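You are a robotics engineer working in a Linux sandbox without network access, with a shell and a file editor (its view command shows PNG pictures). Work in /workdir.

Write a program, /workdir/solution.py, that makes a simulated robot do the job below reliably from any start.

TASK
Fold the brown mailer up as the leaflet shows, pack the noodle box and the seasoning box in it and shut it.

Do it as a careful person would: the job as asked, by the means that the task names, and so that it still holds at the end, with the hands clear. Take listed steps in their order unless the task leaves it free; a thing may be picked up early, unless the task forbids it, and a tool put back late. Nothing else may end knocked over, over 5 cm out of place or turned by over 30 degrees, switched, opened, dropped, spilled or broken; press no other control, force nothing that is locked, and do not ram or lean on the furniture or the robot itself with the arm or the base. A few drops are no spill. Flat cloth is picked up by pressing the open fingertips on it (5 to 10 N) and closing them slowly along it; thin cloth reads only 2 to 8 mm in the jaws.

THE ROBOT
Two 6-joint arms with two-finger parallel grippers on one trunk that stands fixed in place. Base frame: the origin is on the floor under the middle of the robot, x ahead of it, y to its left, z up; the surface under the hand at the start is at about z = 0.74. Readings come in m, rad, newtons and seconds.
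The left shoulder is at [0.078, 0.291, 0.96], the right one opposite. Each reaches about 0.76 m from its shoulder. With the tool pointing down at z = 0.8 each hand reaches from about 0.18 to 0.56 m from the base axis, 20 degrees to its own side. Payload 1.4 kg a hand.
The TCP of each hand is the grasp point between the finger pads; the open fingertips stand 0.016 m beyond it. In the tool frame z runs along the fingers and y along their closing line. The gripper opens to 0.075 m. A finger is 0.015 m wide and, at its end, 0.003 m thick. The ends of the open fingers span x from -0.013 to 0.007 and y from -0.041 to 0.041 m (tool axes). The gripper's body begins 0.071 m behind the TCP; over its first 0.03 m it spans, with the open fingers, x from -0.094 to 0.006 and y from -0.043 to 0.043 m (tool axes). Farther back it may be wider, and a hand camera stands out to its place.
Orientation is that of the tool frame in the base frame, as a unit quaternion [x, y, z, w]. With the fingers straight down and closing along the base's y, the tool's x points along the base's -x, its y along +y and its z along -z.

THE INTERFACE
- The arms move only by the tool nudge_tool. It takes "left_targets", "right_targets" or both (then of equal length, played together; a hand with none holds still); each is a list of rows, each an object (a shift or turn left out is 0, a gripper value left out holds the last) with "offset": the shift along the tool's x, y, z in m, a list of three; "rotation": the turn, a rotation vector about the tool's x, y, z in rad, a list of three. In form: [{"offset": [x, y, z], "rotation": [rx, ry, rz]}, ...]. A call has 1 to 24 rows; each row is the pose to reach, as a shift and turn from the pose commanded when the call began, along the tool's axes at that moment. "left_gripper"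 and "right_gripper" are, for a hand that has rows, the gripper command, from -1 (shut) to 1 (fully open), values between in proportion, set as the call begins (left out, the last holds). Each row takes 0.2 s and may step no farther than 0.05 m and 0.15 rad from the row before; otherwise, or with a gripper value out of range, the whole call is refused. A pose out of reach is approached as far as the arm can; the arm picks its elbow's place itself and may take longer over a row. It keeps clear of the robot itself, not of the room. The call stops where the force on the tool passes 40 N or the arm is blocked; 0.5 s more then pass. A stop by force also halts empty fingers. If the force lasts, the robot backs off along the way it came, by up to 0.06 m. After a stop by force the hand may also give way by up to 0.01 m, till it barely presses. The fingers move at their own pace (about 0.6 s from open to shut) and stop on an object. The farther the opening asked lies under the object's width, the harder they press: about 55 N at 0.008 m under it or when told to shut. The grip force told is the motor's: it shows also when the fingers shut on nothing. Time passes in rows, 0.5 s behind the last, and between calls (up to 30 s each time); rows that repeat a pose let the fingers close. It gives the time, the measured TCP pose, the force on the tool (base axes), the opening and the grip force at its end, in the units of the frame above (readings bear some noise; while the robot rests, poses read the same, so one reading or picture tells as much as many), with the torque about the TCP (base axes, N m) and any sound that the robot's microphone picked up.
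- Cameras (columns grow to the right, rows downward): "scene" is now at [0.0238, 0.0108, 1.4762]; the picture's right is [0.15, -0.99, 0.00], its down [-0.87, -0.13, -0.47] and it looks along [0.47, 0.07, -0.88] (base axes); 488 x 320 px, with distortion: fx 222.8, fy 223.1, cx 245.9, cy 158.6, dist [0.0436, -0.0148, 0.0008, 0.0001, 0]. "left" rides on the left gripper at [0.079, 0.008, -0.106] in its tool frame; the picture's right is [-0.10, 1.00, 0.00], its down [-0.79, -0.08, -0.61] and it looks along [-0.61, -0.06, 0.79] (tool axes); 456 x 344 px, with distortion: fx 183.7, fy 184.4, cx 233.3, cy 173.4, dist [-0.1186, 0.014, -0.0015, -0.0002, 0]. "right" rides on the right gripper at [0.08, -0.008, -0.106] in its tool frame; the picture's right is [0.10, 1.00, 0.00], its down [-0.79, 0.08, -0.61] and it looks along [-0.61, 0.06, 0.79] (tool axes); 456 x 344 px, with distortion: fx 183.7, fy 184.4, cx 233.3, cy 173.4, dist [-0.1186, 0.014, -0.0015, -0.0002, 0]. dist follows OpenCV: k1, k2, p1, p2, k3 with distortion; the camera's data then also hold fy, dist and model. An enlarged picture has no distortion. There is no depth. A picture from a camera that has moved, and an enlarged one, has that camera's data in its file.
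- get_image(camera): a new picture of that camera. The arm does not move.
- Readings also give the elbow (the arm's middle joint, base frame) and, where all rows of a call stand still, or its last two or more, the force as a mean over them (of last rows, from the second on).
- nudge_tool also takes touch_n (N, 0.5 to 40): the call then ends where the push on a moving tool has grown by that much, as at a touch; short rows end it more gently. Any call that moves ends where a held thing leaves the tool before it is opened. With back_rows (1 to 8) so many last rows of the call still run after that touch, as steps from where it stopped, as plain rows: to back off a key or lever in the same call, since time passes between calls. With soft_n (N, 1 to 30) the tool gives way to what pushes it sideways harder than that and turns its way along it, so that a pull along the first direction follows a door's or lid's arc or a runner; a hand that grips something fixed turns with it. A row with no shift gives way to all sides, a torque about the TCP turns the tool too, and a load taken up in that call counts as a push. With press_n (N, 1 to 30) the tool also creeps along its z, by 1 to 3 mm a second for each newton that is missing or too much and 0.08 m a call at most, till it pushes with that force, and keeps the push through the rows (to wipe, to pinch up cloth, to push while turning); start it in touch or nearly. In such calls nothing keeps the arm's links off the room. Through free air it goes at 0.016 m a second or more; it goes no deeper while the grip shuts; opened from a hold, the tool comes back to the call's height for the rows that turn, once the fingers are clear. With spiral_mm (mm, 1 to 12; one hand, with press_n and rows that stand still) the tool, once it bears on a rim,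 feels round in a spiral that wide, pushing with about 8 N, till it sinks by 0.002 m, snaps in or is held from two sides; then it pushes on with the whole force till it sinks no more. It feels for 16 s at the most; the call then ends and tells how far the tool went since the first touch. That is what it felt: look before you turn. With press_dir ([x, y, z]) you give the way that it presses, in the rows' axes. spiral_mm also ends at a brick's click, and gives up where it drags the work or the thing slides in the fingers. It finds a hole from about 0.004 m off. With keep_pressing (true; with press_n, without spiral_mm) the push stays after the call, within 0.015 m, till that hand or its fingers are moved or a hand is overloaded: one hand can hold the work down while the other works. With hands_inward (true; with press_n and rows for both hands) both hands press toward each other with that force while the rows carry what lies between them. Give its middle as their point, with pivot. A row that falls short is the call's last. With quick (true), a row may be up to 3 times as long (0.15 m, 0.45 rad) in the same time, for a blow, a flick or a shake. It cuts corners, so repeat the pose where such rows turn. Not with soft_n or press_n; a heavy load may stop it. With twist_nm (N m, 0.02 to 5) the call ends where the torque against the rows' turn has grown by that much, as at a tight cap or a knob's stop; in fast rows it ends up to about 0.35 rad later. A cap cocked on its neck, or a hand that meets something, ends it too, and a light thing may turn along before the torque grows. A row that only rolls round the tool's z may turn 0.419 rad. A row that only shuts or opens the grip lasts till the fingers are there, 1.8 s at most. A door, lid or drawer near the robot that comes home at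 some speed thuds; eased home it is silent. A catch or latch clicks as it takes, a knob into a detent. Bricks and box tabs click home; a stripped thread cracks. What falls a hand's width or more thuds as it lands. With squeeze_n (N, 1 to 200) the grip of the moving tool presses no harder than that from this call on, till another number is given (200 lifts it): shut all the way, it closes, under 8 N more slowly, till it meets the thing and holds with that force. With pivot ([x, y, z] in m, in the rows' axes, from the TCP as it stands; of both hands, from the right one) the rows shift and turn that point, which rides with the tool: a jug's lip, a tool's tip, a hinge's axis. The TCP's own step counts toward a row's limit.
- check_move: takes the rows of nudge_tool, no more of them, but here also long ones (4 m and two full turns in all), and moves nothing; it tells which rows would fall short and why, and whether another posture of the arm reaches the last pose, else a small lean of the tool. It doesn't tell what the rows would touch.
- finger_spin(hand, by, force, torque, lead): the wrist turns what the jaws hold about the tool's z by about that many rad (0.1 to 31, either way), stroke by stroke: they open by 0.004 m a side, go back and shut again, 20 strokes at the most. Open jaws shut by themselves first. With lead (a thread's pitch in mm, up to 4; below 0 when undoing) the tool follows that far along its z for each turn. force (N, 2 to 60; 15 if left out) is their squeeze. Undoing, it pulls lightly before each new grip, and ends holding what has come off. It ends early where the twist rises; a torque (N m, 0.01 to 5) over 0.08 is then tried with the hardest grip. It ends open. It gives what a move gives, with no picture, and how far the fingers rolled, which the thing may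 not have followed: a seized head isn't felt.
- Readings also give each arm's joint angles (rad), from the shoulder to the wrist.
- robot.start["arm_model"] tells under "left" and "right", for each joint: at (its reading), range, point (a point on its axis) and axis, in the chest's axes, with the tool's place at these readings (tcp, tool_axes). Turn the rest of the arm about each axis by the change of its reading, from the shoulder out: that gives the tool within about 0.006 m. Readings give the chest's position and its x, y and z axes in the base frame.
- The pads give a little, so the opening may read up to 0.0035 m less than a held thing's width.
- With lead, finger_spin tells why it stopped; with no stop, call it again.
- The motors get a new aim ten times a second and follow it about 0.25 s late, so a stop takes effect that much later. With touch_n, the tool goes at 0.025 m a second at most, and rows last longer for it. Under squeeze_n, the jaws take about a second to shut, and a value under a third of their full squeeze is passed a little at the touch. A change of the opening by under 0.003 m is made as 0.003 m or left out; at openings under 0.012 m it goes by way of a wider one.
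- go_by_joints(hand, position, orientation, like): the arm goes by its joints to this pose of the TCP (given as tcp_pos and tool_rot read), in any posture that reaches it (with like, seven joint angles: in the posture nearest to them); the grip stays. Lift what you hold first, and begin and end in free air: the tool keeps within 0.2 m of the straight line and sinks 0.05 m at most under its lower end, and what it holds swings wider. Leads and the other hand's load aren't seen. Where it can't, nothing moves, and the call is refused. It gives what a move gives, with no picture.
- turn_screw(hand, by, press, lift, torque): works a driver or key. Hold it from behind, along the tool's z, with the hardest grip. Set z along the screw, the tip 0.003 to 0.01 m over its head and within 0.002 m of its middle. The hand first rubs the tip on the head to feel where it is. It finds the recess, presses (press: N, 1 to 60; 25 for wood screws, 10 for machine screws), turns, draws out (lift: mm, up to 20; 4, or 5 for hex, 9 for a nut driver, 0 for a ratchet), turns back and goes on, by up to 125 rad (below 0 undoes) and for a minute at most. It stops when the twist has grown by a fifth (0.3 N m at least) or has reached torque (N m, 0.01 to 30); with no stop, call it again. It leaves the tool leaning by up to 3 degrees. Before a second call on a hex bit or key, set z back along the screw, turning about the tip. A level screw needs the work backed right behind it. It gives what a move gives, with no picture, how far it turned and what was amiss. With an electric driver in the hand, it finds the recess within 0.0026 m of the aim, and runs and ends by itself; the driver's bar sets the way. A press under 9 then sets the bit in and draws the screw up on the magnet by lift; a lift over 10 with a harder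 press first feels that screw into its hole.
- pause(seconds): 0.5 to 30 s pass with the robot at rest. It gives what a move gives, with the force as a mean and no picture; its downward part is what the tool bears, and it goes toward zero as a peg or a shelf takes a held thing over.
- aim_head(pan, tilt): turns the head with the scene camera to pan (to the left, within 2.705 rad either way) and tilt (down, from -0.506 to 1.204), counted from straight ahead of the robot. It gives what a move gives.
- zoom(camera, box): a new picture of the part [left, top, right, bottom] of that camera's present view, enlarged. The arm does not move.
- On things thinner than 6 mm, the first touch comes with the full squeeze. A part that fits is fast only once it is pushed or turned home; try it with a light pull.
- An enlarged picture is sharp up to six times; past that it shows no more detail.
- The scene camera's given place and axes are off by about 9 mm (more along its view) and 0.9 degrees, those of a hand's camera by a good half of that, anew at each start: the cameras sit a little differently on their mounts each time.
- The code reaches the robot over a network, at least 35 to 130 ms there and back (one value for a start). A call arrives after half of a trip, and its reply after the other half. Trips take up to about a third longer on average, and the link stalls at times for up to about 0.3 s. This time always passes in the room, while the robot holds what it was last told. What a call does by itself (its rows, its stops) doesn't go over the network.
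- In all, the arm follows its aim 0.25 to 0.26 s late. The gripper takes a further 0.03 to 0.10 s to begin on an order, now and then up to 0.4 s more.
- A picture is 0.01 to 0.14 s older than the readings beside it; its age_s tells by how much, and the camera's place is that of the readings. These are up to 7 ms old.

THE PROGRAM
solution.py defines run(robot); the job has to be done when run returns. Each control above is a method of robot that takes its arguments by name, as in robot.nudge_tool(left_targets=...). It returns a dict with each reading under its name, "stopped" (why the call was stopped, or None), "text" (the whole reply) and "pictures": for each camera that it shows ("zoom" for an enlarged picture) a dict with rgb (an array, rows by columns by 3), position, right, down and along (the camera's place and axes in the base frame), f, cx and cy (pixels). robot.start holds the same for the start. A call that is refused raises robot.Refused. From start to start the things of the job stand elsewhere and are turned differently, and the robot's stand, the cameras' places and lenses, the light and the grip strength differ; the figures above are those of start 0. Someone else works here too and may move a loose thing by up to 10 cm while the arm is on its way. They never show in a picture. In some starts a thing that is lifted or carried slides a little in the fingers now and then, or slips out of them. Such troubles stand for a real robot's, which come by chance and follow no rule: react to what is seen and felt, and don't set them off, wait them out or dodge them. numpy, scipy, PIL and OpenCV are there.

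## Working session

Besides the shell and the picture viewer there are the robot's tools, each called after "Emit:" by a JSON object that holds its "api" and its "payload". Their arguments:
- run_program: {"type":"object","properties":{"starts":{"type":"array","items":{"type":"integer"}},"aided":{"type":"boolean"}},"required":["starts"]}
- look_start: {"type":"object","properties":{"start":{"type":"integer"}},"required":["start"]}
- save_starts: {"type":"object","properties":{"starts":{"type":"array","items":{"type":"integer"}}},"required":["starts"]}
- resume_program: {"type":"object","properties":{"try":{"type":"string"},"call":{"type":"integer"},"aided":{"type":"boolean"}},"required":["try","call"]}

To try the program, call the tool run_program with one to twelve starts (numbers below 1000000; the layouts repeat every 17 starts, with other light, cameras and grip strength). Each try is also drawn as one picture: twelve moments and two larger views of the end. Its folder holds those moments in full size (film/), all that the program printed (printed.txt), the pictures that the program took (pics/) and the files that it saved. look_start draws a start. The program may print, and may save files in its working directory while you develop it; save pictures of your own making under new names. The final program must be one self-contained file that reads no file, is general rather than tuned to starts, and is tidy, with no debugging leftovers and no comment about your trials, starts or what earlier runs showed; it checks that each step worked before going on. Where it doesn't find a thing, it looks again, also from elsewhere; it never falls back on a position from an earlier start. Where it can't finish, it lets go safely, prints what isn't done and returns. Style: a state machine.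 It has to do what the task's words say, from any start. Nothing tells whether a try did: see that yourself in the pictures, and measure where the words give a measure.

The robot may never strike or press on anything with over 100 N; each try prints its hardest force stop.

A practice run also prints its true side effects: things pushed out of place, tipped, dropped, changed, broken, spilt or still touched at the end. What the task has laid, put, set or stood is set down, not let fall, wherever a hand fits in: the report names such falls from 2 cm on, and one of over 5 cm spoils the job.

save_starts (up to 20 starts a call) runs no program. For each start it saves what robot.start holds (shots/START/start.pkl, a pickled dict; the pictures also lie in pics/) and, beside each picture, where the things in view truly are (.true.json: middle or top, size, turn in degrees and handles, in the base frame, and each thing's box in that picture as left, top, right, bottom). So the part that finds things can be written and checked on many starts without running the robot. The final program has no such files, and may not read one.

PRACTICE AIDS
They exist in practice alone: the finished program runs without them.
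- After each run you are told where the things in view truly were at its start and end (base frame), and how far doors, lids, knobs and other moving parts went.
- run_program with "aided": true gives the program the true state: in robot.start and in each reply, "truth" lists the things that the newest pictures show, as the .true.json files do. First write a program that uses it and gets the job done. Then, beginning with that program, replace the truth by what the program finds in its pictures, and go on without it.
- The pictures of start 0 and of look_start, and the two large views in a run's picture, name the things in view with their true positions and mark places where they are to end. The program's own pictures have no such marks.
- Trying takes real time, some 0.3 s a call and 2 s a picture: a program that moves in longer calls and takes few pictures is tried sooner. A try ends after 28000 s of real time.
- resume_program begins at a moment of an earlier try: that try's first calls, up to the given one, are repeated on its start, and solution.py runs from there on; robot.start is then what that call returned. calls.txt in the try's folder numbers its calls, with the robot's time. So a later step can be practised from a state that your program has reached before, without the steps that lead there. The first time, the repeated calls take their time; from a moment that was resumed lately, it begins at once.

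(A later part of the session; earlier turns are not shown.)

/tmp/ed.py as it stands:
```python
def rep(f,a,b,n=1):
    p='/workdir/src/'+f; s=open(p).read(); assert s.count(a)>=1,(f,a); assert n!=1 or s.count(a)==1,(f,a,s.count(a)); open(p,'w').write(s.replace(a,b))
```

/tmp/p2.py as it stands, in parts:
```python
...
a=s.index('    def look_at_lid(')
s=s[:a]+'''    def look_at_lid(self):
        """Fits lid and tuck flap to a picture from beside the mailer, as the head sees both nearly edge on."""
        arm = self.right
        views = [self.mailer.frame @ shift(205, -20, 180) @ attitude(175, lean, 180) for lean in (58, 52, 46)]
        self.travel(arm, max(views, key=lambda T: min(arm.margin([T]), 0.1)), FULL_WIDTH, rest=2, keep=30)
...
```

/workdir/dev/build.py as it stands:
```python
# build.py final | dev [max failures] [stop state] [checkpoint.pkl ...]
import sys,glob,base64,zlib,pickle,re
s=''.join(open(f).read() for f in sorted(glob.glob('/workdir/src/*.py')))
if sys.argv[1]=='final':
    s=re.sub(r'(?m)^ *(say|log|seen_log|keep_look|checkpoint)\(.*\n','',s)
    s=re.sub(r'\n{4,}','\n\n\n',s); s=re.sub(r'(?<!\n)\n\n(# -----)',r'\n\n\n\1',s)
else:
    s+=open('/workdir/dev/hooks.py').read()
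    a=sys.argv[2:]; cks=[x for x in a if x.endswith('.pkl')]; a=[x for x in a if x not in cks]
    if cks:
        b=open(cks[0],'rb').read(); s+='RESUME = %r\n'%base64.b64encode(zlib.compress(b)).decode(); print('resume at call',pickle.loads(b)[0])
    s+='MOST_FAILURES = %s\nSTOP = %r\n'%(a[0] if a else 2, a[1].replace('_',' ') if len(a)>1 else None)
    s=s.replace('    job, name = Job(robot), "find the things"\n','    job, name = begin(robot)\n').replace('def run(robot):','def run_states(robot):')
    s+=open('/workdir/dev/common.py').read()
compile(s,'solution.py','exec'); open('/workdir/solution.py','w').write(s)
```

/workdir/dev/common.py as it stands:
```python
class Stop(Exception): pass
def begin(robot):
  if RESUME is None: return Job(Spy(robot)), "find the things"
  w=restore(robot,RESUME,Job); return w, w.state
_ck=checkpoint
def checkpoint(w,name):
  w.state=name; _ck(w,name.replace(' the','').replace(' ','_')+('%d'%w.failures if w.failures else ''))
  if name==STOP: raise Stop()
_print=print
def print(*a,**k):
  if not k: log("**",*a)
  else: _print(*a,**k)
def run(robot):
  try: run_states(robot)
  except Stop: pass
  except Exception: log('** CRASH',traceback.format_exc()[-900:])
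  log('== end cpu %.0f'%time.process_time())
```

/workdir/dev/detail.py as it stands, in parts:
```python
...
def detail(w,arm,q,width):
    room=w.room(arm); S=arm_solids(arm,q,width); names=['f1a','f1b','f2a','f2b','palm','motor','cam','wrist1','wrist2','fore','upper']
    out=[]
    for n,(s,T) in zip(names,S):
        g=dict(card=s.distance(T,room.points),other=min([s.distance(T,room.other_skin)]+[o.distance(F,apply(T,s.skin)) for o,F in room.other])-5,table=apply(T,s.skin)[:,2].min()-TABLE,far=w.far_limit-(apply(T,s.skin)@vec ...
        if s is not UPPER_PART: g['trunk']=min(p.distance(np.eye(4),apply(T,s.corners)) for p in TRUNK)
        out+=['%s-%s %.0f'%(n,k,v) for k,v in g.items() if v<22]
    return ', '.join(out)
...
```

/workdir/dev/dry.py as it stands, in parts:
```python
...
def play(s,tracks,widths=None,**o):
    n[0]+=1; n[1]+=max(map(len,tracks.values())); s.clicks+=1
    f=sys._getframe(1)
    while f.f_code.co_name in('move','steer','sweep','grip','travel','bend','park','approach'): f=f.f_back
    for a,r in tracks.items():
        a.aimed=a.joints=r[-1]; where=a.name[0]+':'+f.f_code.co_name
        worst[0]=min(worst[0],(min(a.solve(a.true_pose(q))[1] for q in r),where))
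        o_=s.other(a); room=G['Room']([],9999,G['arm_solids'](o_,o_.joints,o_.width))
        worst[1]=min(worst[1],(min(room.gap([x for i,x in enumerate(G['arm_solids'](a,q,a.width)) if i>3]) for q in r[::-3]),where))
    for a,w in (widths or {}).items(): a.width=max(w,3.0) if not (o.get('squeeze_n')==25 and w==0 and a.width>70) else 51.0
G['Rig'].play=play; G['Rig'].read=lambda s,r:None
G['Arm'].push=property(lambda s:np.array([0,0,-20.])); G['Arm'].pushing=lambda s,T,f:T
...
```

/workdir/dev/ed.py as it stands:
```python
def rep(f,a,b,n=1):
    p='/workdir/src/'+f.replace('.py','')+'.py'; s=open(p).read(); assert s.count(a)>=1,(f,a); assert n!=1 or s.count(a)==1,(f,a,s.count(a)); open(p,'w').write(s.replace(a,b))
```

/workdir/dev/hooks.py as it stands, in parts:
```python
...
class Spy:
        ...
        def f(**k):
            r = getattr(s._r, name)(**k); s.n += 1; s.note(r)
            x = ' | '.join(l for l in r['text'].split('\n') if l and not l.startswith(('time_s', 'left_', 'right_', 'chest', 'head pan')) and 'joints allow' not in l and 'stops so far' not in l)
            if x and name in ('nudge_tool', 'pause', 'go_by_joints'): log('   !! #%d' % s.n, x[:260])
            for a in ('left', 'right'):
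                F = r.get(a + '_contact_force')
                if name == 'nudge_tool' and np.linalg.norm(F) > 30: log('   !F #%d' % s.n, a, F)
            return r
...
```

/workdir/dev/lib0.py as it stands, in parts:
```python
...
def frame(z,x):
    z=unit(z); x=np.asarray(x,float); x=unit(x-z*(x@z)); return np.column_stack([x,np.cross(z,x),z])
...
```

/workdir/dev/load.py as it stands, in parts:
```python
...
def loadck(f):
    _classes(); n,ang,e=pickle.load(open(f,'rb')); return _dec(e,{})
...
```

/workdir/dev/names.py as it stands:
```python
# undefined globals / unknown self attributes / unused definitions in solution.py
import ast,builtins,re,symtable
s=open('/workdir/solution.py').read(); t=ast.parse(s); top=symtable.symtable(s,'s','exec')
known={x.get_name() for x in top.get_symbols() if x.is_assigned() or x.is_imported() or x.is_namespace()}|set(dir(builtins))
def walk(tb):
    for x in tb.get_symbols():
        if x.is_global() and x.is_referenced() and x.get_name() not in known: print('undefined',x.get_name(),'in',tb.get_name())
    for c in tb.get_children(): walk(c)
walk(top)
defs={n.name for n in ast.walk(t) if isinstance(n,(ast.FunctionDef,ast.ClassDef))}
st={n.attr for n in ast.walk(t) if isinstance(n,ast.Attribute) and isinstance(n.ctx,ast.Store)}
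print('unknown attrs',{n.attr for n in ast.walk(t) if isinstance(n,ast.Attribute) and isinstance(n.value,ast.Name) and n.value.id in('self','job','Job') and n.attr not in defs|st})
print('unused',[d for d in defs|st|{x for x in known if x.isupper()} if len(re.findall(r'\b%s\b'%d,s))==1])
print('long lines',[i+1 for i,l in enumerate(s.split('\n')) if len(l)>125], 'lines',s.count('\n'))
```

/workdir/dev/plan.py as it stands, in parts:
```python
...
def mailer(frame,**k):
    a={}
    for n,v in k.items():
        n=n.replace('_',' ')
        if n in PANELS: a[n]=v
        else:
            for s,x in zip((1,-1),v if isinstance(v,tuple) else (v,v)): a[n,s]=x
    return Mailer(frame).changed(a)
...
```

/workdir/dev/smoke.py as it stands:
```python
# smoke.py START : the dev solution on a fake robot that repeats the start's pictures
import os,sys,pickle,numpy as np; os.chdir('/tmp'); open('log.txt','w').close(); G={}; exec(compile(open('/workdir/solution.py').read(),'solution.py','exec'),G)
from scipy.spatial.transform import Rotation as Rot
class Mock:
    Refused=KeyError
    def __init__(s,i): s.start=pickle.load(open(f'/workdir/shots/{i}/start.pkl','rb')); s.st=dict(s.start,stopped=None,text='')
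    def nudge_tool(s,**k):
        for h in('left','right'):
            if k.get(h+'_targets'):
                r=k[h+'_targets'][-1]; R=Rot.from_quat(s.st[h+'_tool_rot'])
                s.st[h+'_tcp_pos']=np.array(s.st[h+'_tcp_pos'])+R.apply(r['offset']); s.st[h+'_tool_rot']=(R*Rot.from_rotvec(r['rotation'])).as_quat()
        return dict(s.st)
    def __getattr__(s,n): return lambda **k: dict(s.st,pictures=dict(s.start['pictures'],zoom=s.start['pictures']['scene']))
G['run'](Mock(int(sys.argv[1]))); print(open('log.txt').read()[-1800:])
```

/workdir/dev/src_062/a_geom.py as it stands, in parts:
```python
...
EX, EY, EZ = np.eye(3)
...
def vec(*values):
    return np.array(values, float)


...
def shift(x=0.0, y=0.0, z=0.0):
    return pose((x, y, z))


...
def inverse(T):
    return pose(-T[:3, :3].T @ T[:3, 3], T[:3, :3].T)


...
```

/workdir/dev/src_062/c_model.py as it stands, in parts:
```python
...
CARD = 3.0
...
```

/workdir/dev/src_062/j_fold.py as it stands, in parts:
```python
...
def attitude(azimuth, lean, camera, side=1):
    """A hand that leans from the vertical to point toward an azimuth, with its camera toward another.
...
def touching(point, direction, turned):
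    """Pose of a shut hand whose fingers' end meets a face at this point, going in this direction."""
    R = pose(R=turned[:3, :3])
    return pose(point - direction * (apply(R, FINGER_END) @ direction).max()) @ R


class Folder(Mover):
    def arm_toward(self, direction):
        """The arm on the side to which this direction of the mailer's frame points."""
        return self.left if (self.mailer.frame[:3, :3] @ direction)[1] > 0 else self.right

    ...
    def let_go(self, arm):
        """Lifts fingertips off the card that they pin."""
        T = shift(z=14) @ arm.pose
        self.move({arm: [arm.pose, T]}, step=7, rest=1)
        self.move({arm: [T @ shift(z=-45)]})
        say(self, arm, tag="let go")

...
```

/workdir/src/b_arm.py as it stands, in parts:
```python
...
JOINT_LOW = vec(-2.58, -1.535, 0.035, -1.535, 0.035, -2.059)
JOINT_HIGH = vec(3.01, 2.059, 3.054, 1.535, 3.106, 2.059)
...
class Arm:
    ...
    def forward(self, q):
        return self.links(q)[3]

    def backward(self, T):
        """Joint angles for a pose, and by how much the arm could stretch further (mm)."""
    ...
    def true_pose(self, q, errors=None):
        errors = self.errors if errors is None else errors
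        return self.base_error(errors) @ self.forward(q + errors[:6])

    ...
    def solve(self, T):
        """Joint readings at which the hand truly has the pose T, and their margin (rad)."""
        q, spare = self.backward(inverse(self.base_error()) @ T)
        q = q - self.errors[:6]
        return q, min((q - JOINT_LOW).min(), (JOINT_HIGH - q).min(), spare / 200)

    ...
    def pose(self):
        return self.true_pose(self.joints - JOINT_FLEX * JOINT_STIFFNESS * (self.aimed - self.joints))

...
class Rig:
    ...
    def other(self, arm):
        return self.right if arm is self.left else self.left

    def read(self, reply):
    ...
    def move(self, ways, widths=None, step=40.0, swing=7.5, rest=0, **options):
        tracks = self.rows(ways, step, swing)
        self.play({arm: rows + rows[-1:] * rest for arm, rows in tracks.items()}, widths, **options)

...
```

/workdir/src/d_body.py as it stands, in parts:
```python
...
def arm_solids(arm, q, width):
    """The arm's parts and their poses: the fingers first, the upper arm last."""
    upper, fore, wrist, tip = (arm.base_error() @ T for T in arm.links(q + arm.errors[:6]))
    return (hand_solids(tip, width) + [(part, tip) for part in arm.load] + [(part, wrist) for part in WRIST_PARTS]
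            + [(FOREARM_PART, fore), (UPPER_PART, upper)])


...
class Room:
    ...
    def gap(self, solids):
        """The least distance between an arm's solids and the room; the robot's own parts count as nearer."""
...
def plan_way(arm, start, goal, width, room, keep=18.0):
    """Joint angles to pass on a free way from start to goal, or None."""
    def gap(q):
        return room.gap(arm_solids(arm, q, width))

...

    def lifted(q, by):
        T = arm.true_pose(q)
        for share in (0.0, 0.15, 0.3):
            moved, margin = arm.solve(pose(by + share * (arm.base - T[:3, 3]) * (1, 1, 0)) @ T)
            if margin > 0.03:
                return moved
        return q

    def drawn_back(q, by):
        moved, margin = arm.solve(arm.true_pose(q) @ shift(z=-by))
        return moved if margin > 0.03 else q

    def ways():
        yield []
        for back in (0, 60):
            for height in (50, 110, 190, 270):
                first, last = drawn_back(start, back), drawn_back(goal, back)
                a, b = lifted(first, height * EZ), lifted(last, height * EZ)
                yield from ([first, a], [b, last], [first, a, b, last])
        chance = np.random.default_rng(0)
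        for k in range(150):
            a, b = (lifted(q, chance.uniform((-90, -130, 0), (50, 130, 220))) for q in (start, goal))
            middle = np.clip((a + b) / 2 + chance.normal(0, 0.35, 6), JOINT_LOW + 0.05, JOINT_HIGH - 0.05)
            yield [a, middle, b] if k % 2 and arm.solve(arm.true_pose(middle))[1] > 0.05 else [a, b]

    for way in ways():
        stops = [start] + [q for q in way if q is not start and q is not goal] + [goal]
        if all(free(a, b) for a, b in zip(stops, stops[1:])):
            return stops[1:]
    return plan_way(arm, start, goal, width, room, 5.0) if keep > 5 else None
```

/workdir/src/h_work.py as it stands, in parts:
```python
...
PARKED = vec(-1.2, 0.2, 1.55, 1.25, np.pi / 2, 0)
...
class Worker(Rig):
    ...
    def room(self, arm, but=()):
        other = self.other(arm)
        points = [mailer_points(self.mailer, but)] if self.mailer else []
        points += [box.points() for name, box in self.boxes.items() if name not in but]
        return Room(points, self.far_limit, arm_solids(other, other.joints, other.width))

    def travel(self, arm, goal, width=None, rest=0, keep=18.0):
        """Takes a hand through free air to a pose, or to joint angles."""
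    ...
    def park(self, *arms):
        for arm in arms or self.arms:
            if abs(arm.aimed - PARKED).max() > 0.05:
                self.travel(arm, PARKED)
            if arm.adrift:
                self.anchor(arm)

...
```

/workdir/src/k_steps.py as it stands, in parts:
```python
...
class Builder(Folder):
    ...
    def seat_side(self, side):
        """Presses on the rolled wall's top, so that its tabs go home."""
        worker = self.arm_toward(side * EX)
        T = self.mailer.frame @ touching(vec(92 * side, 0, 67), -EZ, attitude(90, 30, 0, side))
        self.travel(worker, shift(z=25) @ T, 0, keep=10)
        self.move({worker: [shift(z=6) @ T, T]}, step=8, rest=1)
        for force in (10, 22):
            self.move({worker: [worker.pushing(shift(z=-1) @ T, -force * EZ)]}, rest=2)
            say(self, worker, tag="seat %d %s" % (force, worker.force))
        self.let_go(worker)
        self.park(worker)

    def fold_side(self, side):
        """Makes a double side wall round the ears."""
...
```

```bash
cd /workdir && python3 - <<'E'
exec(open('/workdir/dev/ed.py').read())
rep('k_steps','''        T = self.mailer.frame @ touching(vec(92 * side, 0, 67), -EZ, attitude(90, 30, 0, side))
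        self.travel(worker, shift(z=25) @ T, 0, keep=10)
        self.move({worker: [shift(z=6) @ T, T]}, step=8, rest=1)
''','''        T = self.mailer.frame @ touching(vec(92 * side, 0, 67), -EZ, attitude(94, 30, 0, side))
        beside = pose(25 * side * self.mailer.frame[:3, 0] + 28 * EZ) @ T
        self.travel(worker, beside, 0, keep=10)
        self.move({worker: [shift(z=14) @ T, shift(z=6) @ T, T]}, step=8, rest=1)
''')
rep('k_steps','''        self.let_go(worker)
        self.park(worker)

    def fold_side''','''        self.move({worker: [worker.pose, shift(z=14) @ T, beside]}, step=8)
        self.park(worker)

    def fold_side''')
E
python3 dev/build.py dev 4; (timeout 280 python3 dev/dry.py runs/062_start133/ck_lift_edges.pkl 2>&1 | tail -20) & (timeout 280 python3 dev/dry.py runs/062_start134/ck_lift_edges.pkl 2>&1 | tail -20 > /tmp/d2.txt); wait; cat /tmp/d2.txt
```

```text
    [0, 0] 0s margin 9.00  gap 999 
lift the edges    [23, 244] 1s margin 0.28 l:hold_down gap 28 r:let_go
fold the back wall    [44, 430] 1s margin 0.28 l:fold_back gap 7 r:hold_down
fold the front wall    [63, 575] 13s margin 0.06 l:fold_front gap 12 r:fold_front
fold the right ears    [103, 860] 2s margin 0.05 l:pinch gap 17 r:fold_ear
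fold the left ears    [135, 1059] 1s margin 0.09 l:fold_ear gap 17 l:fold_ear
fold the right side    [179, 1371] 2s margin 0.08 r:seat_side gap 11 r:squeeze_side
fold the left side    [223, 1676] 3s margin 0.28 l:raise_side gap 11 l:squeeze_side
pack the noodle box    [237, 1771] 2s margin 0.05 l:put_in gap 0 l:put_in
pack the seasoning box    [251, 1863] 3s margin 0.03 r:put_in gap 12 r:take_box
fold the right wing    [268, 2009] 1s margin 0.28 l:let_loose gap 30 r:fold_wing
fold the left wing    [285, 2154] 1s margin 0.28 l:fold_wing gap 30 l:fold_wing
shut the lid** The mailer is folded, packed and shut.
    [321, 2488] 3s margin 0.06 r:tuck gap 11 l:block_back

    [0, 0] 0s margin 9.00  gap 999 
lift the edges    [23, 235] 1s margin 0.25 l:hold_down gap 28 l:hold_down
fold the back wall    [44, 421] 1s margin 0.12 r:slip_under gap 7 l:hold_down
fold the front wall    [63, 562] 8s margin 0.04 r:hold_down gap 12 l:fold_front
fold the right ears    [104, 844] 2s margin 0.05 r:pinch gap 17 r:fold_ear
fold the left ears    [136, 1041] 1s margin 0.13 l:fold_ear gap 17 l:fold_ear
fold the right side    [180, 1346] 2s margin 0.28 r:raise_side gap 11 r:squeeze_side
fold the left side    [224, 1654] 2s margin 0.28 r:let_loose gap 11 l:rock
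pack the noodle box    [238, 1747] 2s margin 0.05 l:put_in gap 0 l:put_in
pack the seasoning box    [252, 1832] 1s margin 0.05 r:put_in gap 12 r:take_box
fold the right wing    [269, 1976] 1s margin 0.28 r:fold_wing gap 31 r:fold_wing
fold the left wing    [286, 2124] 1s margin 0.28 r:let_loose gap 30 r:let_loose
shut the lid** The mailer is folded, packed and shut.
    [322, 2462] 3s margin 0.04 r:fold_flap gap 11 l:block_back
```

```bash
cd /workdir && python3 - <<'E'
exec(open('/workdir/dev/ed.py').read())
rep('d_body','''            if margin > 0.03:
                return moved''','''            if margin > 0.08:
                return moved''')
rep('d_body','''return moved if margin > 0.03 else q''','''return moved if margin > 0.08 else q''')
rep('d_body','''arm.solve(arm.true_pose(middle))[1] > 0.05''','''arm.solve(arm.true_pose(middle))[1] > 0.08''')
s=open('dev/dry.py').read()
s=s.replace('''        o_=s.other(a);''','''        mq=min(r,key=lambda q:a.solve(a.true_pose(q))[1]); mm=a.solve(a.true_pose(mq))[1]
        if mm<0.075: print('\\n      tight %s:%d %.2f'%(where,f.f_lineno,mm),np.degrees(mq).round(),'spare %.0f'%a.backward(a.forward(mq))[1],end='')
        o_=s.other(a);''')
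s=s.replace("G['Rig'].play=play;","""pw=G['plan_way']
def pw2(*a):
    t0=time.time(); r=pw(*a); f=sys._getframe(2)
    if time.time()-t0>2.5 and f.f_code.co_name!='plan_way' and sys._getframe(1).f_code.co_name!='plan_way': print('\\n      slow %s:%d<%s %.0fs'%(f.f_code.co_name,f.f_lineno,f.f_back.f_code.co_name,time.time()-t0),end='')
    return r
G['plan_way']=pw2
G['Rig'].play=play;""")
open('dev/dry.py','w').write(s)
E
python3 dev/build.py dev 4; (timeout 280 python3 dev/dry.py runs/062_start133/ck_lift_edges.pkl 2>&1 | tail -40) & (timeout 280 python3 dev/dry.py runs/062_start134/ck_lift_edges.pkl 2>&1 | tail -40 > /tmp/d2.txt); wait; cat /tmp/d2.txt
```

```text
    [0, 0] 0s margin 9.00  gap 999 
lift the edges    [23, 244] 1s margin 0.28 l:hold_down gap 28 r:let_go
fold the back wall    [44, 430] 1s margin 0.28 l:fold_back gap 7 r:hold_down
fold the front wall
      slow approach:1189<hold_down 10s
      slow park:1075<fold_front 3s    [63, 570] 13s margin 0.13 l:fold_front gap 12 r:fold_front
fold the right ears    [103, 853] 2s margin 0.12 l:pinch gap 17 r:fold_ear
fold the left ears    [135, 1052] 1s margin 0.09 l:fold_ear gap 17 l:fold_ear
fold the right side    [179, 1364] 2s margin 0.10 r:seat_side gap 11 r:squeeze_side
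fold the left side    [223, 1671] 2s margin 0.11 l:seat_side gap 11 l:squeeze_side
pack the noodle box    [237, 1762] 2s margin 0.10 l:put_in gap 0 l:put_in
pack the seasoning box
      slow approach:1189<put_in 3s    [251, 1858] 5s margin 0.10 r:put_in gap 12 r:take_box
fold the right wing    [268, 2004] 1s margin 0.28 l:let_loose gap 30 r:fold_wing
fold the left wing    [285, 2149] 1s margin 0.28 l:fold_wing gap 30 l:fold_wing
shut the lid** The mailer is folded, packed and shut.
    [321, 2484] 3s margin 0.09 l:block_back gap 11 l:block_back

    [0, 0] 0s margin 9.00  gap 999 
lift the edges    [23, 235] 1s margin 0.25 l:hold_down gap 28 l:hold_down
fold the back wall    [44, 421] 1s margin 0.12 r:slip_under gap 7 l:hold_down
fold the front wall
      slow approach:1189<hold_down 24s    [63, 560] 26s margin 0.10 r:hold_down gap 12 l:fold_front
fold the right ears    [104, 842] 2s margin 0.11 r:pinch gap 17 r:fold_ear
fold the left ears    [136, 1039] 1s margin 0.13 l:fold_ear gap 17 l:fold_ear
fold the right side    [180, 1344] 2s margin 0.28 r:raise_side gap 11 r:squeeze_side
fold the left side    [224, 1654] 2s margin 0.11 l:seat_side gap 11 l:rock
pack the noodle box    [238, 1748] 2s margin 0.08 l:put_in gap 0 l:put_in
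pack the seasoning box    [252, 1836] 1s margin 0.08 r:put_in gap 12 r:take_box
fold the right wing    [269, 1980] 1s margin 0.28 r:fold_wing gap 31 r:fold_wing
fold the left wing    [286, 2128] 1s margin 0.28 r:let_loose gap 30 r:let_loose
shut the lid** The mailer is folded, packed and shut.
    [322, 2464] 3s margin 0.09 r:<lambda> gap 11 l:block_back
```

```bash
cd /workdir && cat > /tmp/t1.py <<'E'
__name__='x'
exec(open('/workdir/dev/detail.py').read())
for st in (133,134,111,106):
    w=loadck('/workdir/runs/062_start%d/ck_fold_front_wall.pkl'%st)
    arm=w.arm_toward(EY)
    print(st,arm.name,w.mailer.frame[:2,3].round(),{k:round(v) for k,v in w.mailer.angles.items() if abs(v)>3})
    P=w.mailer.frame@touching(vec(-24*w.far,26,CARD),-EZ,attitude(26,28,180,w.far))
    for name,T in (('at',P),('45',P@shift(z=-45)),('alt',pose(-25*w.mailer.frame[:3,1])@P@shift(z=-45))):
        q,m=arm.solve(T); print('  ',name,np.degrees(q).round(),'%.2f'%m,detail(w,arm,q,0))
        if name=='at': continue
        t=time.time(); way=plan_way(arm,PARKED,q,0,w.room(arm),10); print('      ',way and [(inverse(w.mailer.frame)@arm.true_pose(x))[:3,3].round() for x in way],'%.0fs'%(time.time()-t))
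E
python3 /tmp/t1.py
```

```text
133 left [389.  12.] {'front': 17, 'back': 89, 'flap': 21, ('back ear', 1): -20, ('back ear', -1): -20}
   at [ 47.  44.  96.  35. 117.  42.] 0.64 f1a-card 2, f1a-table 4, f1b-card 18, f2a-card 2, f2a-table 3, f2b-card 17, palm-card 3, wrist2-card 6, fore-card 15
   45 [ 50.  39.  95.  43. 117.  45.] 0.63 palm-card 10
       [array([  4., 102., 442.]), array([-68., -25., 121.]), array([-43.,  17.,  46.])] 13s
   alt [ 52.  43.  87.  47. 118.  48.] 0.52 
       [array([-152.,  200.,  186.]), array([-157.,  -10.,  203.]), array([-43.,  -8.,  46.])] 6s
134 right [395.  -0.] {'front': 18, 'back': 89, 'flap': 20, ('back ear', 1): -21, ('back ear', -1): -21}
   at [ 48.  43.  98.  34. 117.  39.] 0.66 f1a-card 3, f1a-table 3, f1b-card 18, f2a-card 3, f2a-table 4, f2b-card 19, palm-card 3, wrist2-card 3, fore-card 14
   45 [ 51.  38.  97.  42. 117.  42.] 0.65 palm-card 10
       [array([145.,  -0., 226.]), array([43., 17., 46.])] 15s
   alt [ 53.  41.  90.  46. 117.  44.] 0.56 
       [array([109.,  47., 257.]), array([43., -8., 46.])] 4s
111 right [399.  -3.] {'front': 24, 'back': 89, 'flap': 21, ('back ear', 1): -21, ('back ear', -1): -22}
   at [ 48.  43.  97.  28. 116.  38.] 0.67 f1a-card 3, f1a-table 3, f1b-card 18, f2a-card 3, f2a-table 4, f2b-card 19, palm-card 4, wrist2-card 5, fore-card 16
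   45 [ 51.  37.  97.  36. 116.  41.] 0.66 palm-card 11
       [array([119.,  21., 265.]), array([43., 17., 46.])] 4s
   alt [ 53.  41.  90.  40. 116.  43.] 0.56 
       [array([166.,  42., 265.]), array([43., -8., 46.])] 4s
106 right [407.  -2.] {'front': 16, 'back': 87, 'flap': 23, ('back ear', 1): -22, ('back ear', -1): -15}
   at [ 47.  48.  89.  39. 116.  45.] 0.55 f1a-card 3, f1a-table 3, f1b-card 18, f2a-card 3, f2a-table 4, f2b-card 19, palm-card 6, wrist2-card 9, fore-card 19
   45 [ 50.  42.  88.  47. 116.  48.] 0.53 palm-card 13
       [array([166.,  28., 204.]), array([43., 17., 46.])] 12s
   alt [ 51.  47.  80.  52. 116.  50.] 0.43 
       [array([175.,  26., 214.]), array([43., -8., 46.])] 12s
```

```bash
cd /workdir && python3 - <<'E'
exec(open('/workdir/dev/ed.py').read())
rep('d_body','''        for back in (0, 60):
            for height in (50, 110, 190, 270):
                first, last = drawn_back(start, back), drawn_back(goal, back)
                a, b = lifted(first, height * EZ), lifted(last, height * EZ)
''','''        for back, inward in ((0, 0), (60, 0), (0, 110)):
            for height in (50, 110, 190, 270):
                first, last = drawn_back(start, back), drawn_back(goal, back)
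                a, b = (lifted(q, vec(-inward, 0, height)) for q in (first, last))
''')
E
python3 /tmp/t1.py | grep -A1 " 45 "
```

```text
   45 [ 50.  39.  95.  43. 117.  45.] 0.63 palm-card 10
       [array([  4., 102., 442.]), array([-68., -25., 121.]), array([-43.,  17.,  46.])] 20s
--
   45 [ 51.  38.  97.  42. 117.  42.] 0.65 palm-card 10
       [array([145.,  -0., 226.]), array([43., 17., 46.])] 20s
--
   45 [ 51.  37.  97.  36. 116.  41.] 0.66 palm-card 11
       [array([153.,   8., 236.]), array([43., 17., 46.]), array([43., 17., 46.])] 5s
--
   45 [ 50.  42.  88.  47. 116.  48.] 0.53 palm-card 13
       [array([166.,  28., 204.]), array([43., 17., 46.])] 16s
```

```bash
cd /workdir && cat > /tmp/t1.py <<'E'
__name__='x'
exec(open('/workdir/dev/detail.py').read())
for st in (133,):
    w=loadck('/workdir/runs/062_start%d/ck_fold_front_wall.pkl'%st)
    arm=w.arm_toward(EY)
    P=w.mailer.frame@touching(vec(-24*w.far,26,CARD),-EZ,attitude(26,28,180,w.far))
    G=P@shift(z=-45); q=arm.solve(G)[0]
    for by in ((-110,0,190),(-110,-40,190),(-60,-40,270)):
      v,m=arm.solve(pose(vec(*by))@G); print(by,np.degrees(v).round(),m)
      for a,b in ((PARKED,v),(v,q)):
        for k in np.linspace(0,1,9):
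            qq=a+(b-a)*k; print('   %.2f'%k,(inverse(w.mailer.frame)@arm.true_pose(qq))[:3,3].round(),'%.0f'%w.room(arm).gap(arm_solids(arm,qq,0)),detail(w,arm,qq,0))
    t=time.time(); r=w.room(arm)
    for i in range(50): r.gap(arm_solids(arm,q,0))
    print((time.time()-t)/50, len(r.points), len(r.other_skin))
E
python3 /tmp/t1.py
```

```text
(-110, 0, 190) [ 63.  17.  82.  84. 118.  60.] 0.06975241792816589
   0.00 [-204.  599.  232.] 31 
   0.12 [-129.  550.  233.] 30 
   0.25 [-70. 485. 234.] 31 
   0.38 [-31. 406. 235.] 31 
   0.50 [-12. 321. 235.] 30 
   0.62 [-17. 234. 235.] 31 
   0.75 [-43. 152. 236.] 30 
   0.88 [-89.  78. 236.] 34 
   1.00 [-153.   19.  236.] 43 
   0.00 [-153.   19.  236.] 43 
   0.12 [-138.   12.  213.] 40 
   0.25 [-122.    6.  190.] 39 
   0.38 [-108.    3.  166.] 40 
   0.50 [-93.   2. 142.] 23 
   0.62 [-79.   3. 118.] 14 palm-card 14
   0.75 [-66.   6.  94.] 17 palm-card 17
   0.88 [-54.  10.  70.] 17 palm-card 17
   1.00 [-43.  17.  46.] 10 palm-card 10
(-110, -40, 190) [ 66.  27.  69.  89. 118.  63.] -0.01946588976653829
   0.00 [-204.  599.  232.] 31 
   0.12 [-125.  552.  234.] 31 
   0.25 [-60. 486. 235.] 30 
   0.38 [-16. 404. 237.] 31 
   0.50 [  6. 313. 237.] 30 
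   0.62 [  2. 218. 238.] 31 
   0.75 [-27. 126. 237.] 40 
   0.88 [-80.  45. 237.] 8 f1a-card 8, f2a-card 8
   1.00 [-154.  -21.  236.] 54 
   0.00 [-154.  -21.  236.] 54 
   0.12 [-137.  -24.  212.] 40 
   0.25 [-121.  -25.  187.] 41 
   0.38 [-106.  -23.  163.] 40 
   0.50 [-91. -19. 139.] 31 
   0.62 [-77. -13. 115.] 25 
   0.75 [-65.  -5.  91.] 24 
   0.88 [-53.   5.  68.] 21 palm-card 21
   1.00 [-43.  17.  46.] 10 palm-card 10
(-60, -40, 270) [ 59.  48.  13. 120. 118.  56.] -0.5602957046769561
   0.00 [-204.  599.  232.] 31 
   0.12 [-122.  565.  249.] 31 
   0.25 [-50. 507. 265.] 31 
   0.38 [  5. 429. 279.] 30 
   0.50 [ 36. 336. 291.] 31 
   0.62 [ 40. 237. 300.] 32 
   0.75 [ 17. 139. 306.] 33 
   0.88 [-33.  52. 311.] 40 
   1.00 [-105.  -19.  313.] 42 
   0.00 [-105.  -19.  313.] 42 
   0.12 [-87. -33. 285.] 44 
   0.25 [-71. -42. 254.] 41 
   0.38 [-57. -46. 220.] 40 
   0.50 [-46. -43. 185.] 40 
   0.62 [-39. -36. 148.] 40 
   0.75 [-36. -23. 113.] 40 
   0.88 [-38.  -5.  78.] 30 
   1.00 [-43.  17.  46.] 10 palm-card 10
0.0043823766708374024 2966 2475
```

```bash
cd /workdir && python3 - <<'E'
exec(open('/workdir/dev/ed.py').read())
rep('d_body','''    def lifted(q, by):
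        T = arm.true_pose(q)
        for share in (0.0, 0.15, 0.3):
            moved, margin = arm.solve(pose(by + share * (arm.base - T[:3, 3]) * (1, 1, 0)) @ T)
            if margin > 0.08:
                return moved
        return q

    def drawn_back(q, by):
        moved, margin = arm.solve(arm.true_pose(q) @ shift(z=-by))
        return moved if margin > 0.08 else q
''','''    def first_usable(candidates, fallback):
        usable = (q.clip(JOINT_LOW + 0.1, JOINT_HIGH - 0.1) for q in candidates)
        return next((q for q in usable if arm.margin([arm.true_pose(q)]) > 0.08), fallback)

    def lifted(q, by):
        T = arm.true_pose(q)
        inward = (arm.base - T[:3, 3]) * (1, 1, 0)
        return first_usable((arm.solve(pose(by + share * inward) @ T)[0] for share in (0.0, 0.15, 0.3)), q)

    def drawn_back(q, by):
        return first_usable([arm.solve(arm.true_pose(q) @ shift(z=-by))[0]] if by else [], q)
''')
rep('d_body','''            middle = np.clip((a + b) / 2 + chance.normal(0, 0.35, 6), JOINT_LOW + 0.05, JOINT_HIGH - 0.05)
            yield [a, middle, b] if k % 2 and arm.solve(arm.true_pose(middle))[1] > 0.08 else [a, b]
''','''            yield [a, first_usable([(a + b) / 2 + chance.normal(0, 0.35, 6)], a), b] if k % 2 else [a, b]
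''')
rep('d_body','''        stops = [start] + [q for q in way if q is not start and q is not goal] + [goal]
''','''        stops = [start, *way, goal]
        stops = [q for q, after in zip(stops, stops[1:]) if q is not after] + [goal]
''')
E
cat > /tmp/t1.py <<'E'
__name__='x'
exec(open('/workdir/dev/detail.py').read())
for st in (133,134,111,106,112,118,130,103):
    w=loadck('/workdir/runs/062_start%d/ck_fold_front_wall.pkl'%st)
    arm=w.arm_toward(EY)
    P=w.mailer.frame@touching(vec(-24*w.far,26,CARD),-EZ,attitude(26,28,180,w.far))
    q,m=arm.solve(P@shift(z=-45))
    t=time.time(); way=plan_way(arm,PARKED,q,0,w.room(arm),10); print(st,way and [(inverse(w.mailer.frame)@arm.true_pose(x))[:3,3].round() for x in way],'%.0fs'%(time.time()-t))
E
python3 /tmp/t1.py
```

```text
133 [array([-46.,   8., 324.]), array([-43.,  17.,  46.])] 2s
134 [array([ 27., -46., 298.]), array([68.,  4., 99.]), array([43., 17., 46.])] 4s
111 [array([ 43., -26., 292.]), array([68.,  4., 99.]), array([43., 17., 46.])] 5s
106 [array([ 40.,  -1., 326.]), array([43., 17., 46.])] 3s
112 [array([-36., -35., 294.]), array([-68.,   4.,  99.]), array([-43.,  17.,  46.])] 4s
118 [array([-40.,  -3., 326.]), array([-43.,  17.,  46.])] 2s
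130 [array([ 35., -34., 295.]), array([68.,  4., 99.]), array([43., 17., 46.])] 3s
103 [array([ 54.,  16., 323.]), array([43., 17., 46.])] 2s
```

```bash
cd /workdir && python3 dev/build.py final && python3 dev/names.py; python3 dev/build.py dev 4; (timeout 500 python3 dev/mc_slide.py 062 0 2 2>&1 | tail -14 > /tmp/d2.txt) & 
cd /workdir; for c in 062_start122/ck_make_room1.pkl 062_start106/ck_lift_edges.pkl 059_start109/ck_lift_edges.pkl 062_start118/ck_lift_edges.pkl; do echo == $c; timeout 120 python3 dev/dry.py runs/$c 2>&1 | grep -v '^ *\(File\|~\|\^\)' | grep -E 'tight|slow|Trouble|Not done|shut\.|make room|slide' | cut -c1-170; done; wait; cat /tmp/d2.txt
```

```text
unknown attrs {'CORNER', 'PITCH'}
unused ['run']
long lines [987, 1237, 1826, 1828, 1956, 1957, 1969] lines 2211
== 062_start122/ck_make_room1.pkl
make room    [10, 45] 0s margin 0.29 r:clear_box gap -1 r:set_down
slide the blank    [24, 188] 3s margin 0.18 r:drag gap 30 r:slide_blank
== 062_start106/ck_lift_edges.pkl
      tight l:block_back:2076 0.04 [16. 79. 34. 66. 42.  8.] spare 8
      tight l:block_back:2078 0.06 [16. 78. 38. 62. 42.  9.] spare 12
      tight r:tuck:2115 0.05 [ 35.  48.  36.  74.  69. -54.] spare 10
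      tight r:tuck:2116 0.07 [ 35.  47.  40.  71.  69. -54.] spare 14** The mailer is folded, packed and shut.
== 059_start109/ck_lift_edges.pkl
shut the lid** The mailer is folded, packed and shut.
== 062_start118/ck_lift_edges.pkl
shut the lid** The mailer is folded, packed and shut.
/062_start103/ck_slide_blank.pkl [ 483. -102.] -154 295.0 ['3', '3']
/062_start106/ck_slide_blank.pkl [537. 198.] 151 340.0 ['3', '3']
/062_start111/ck_slide_blank.pkl [449.  91.] -149 280.0 ['3', '2']
/062_start112/ck_slide_blank.pkl [337.  52.] -79 225.0 ['3', '2']
/062_start118/ck_slide_blank.pkl [ 441. -150.] 30 285.0 ['3', '3']
/062_start121/ck_slide_blank.pkl [441.  67.] -50 270.0 ['4', '3']
/062_start124/ck_slide_blank.pkl [439. 194.] -31 210.0 ['3', '2']
/062_start130/ck_slide_blank.pkl [339.   3.] -138 220.0 ['2', '2']
/062_start131/ck_slide_blank.pkl [469. 232.] -131 330.0 ['4', '3']
062_start131/ck_slide_blank1.pkl [391.  -1.] -173 330.0 ['1', '2']
062_start131/ck_slide_blank2.pkl [391.  -1.] -174 330.0 ['1', '1']
/062_start133/ck_slide_blank.pkl [414. 213.] 56 230.0 ['3', '3']
/062_start134/ck_slide_blank.pkl [433.  45.] -130 255.0 ['3', '3']
```

```bash
cd /workdir && timeout 200 python3 dev/smoke.py 0 2>&1 | tail -2 | cut -c1-120; rm -rf dev/src_063; cp -r src dev/src_063
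```

```text
== end cpu 10
```

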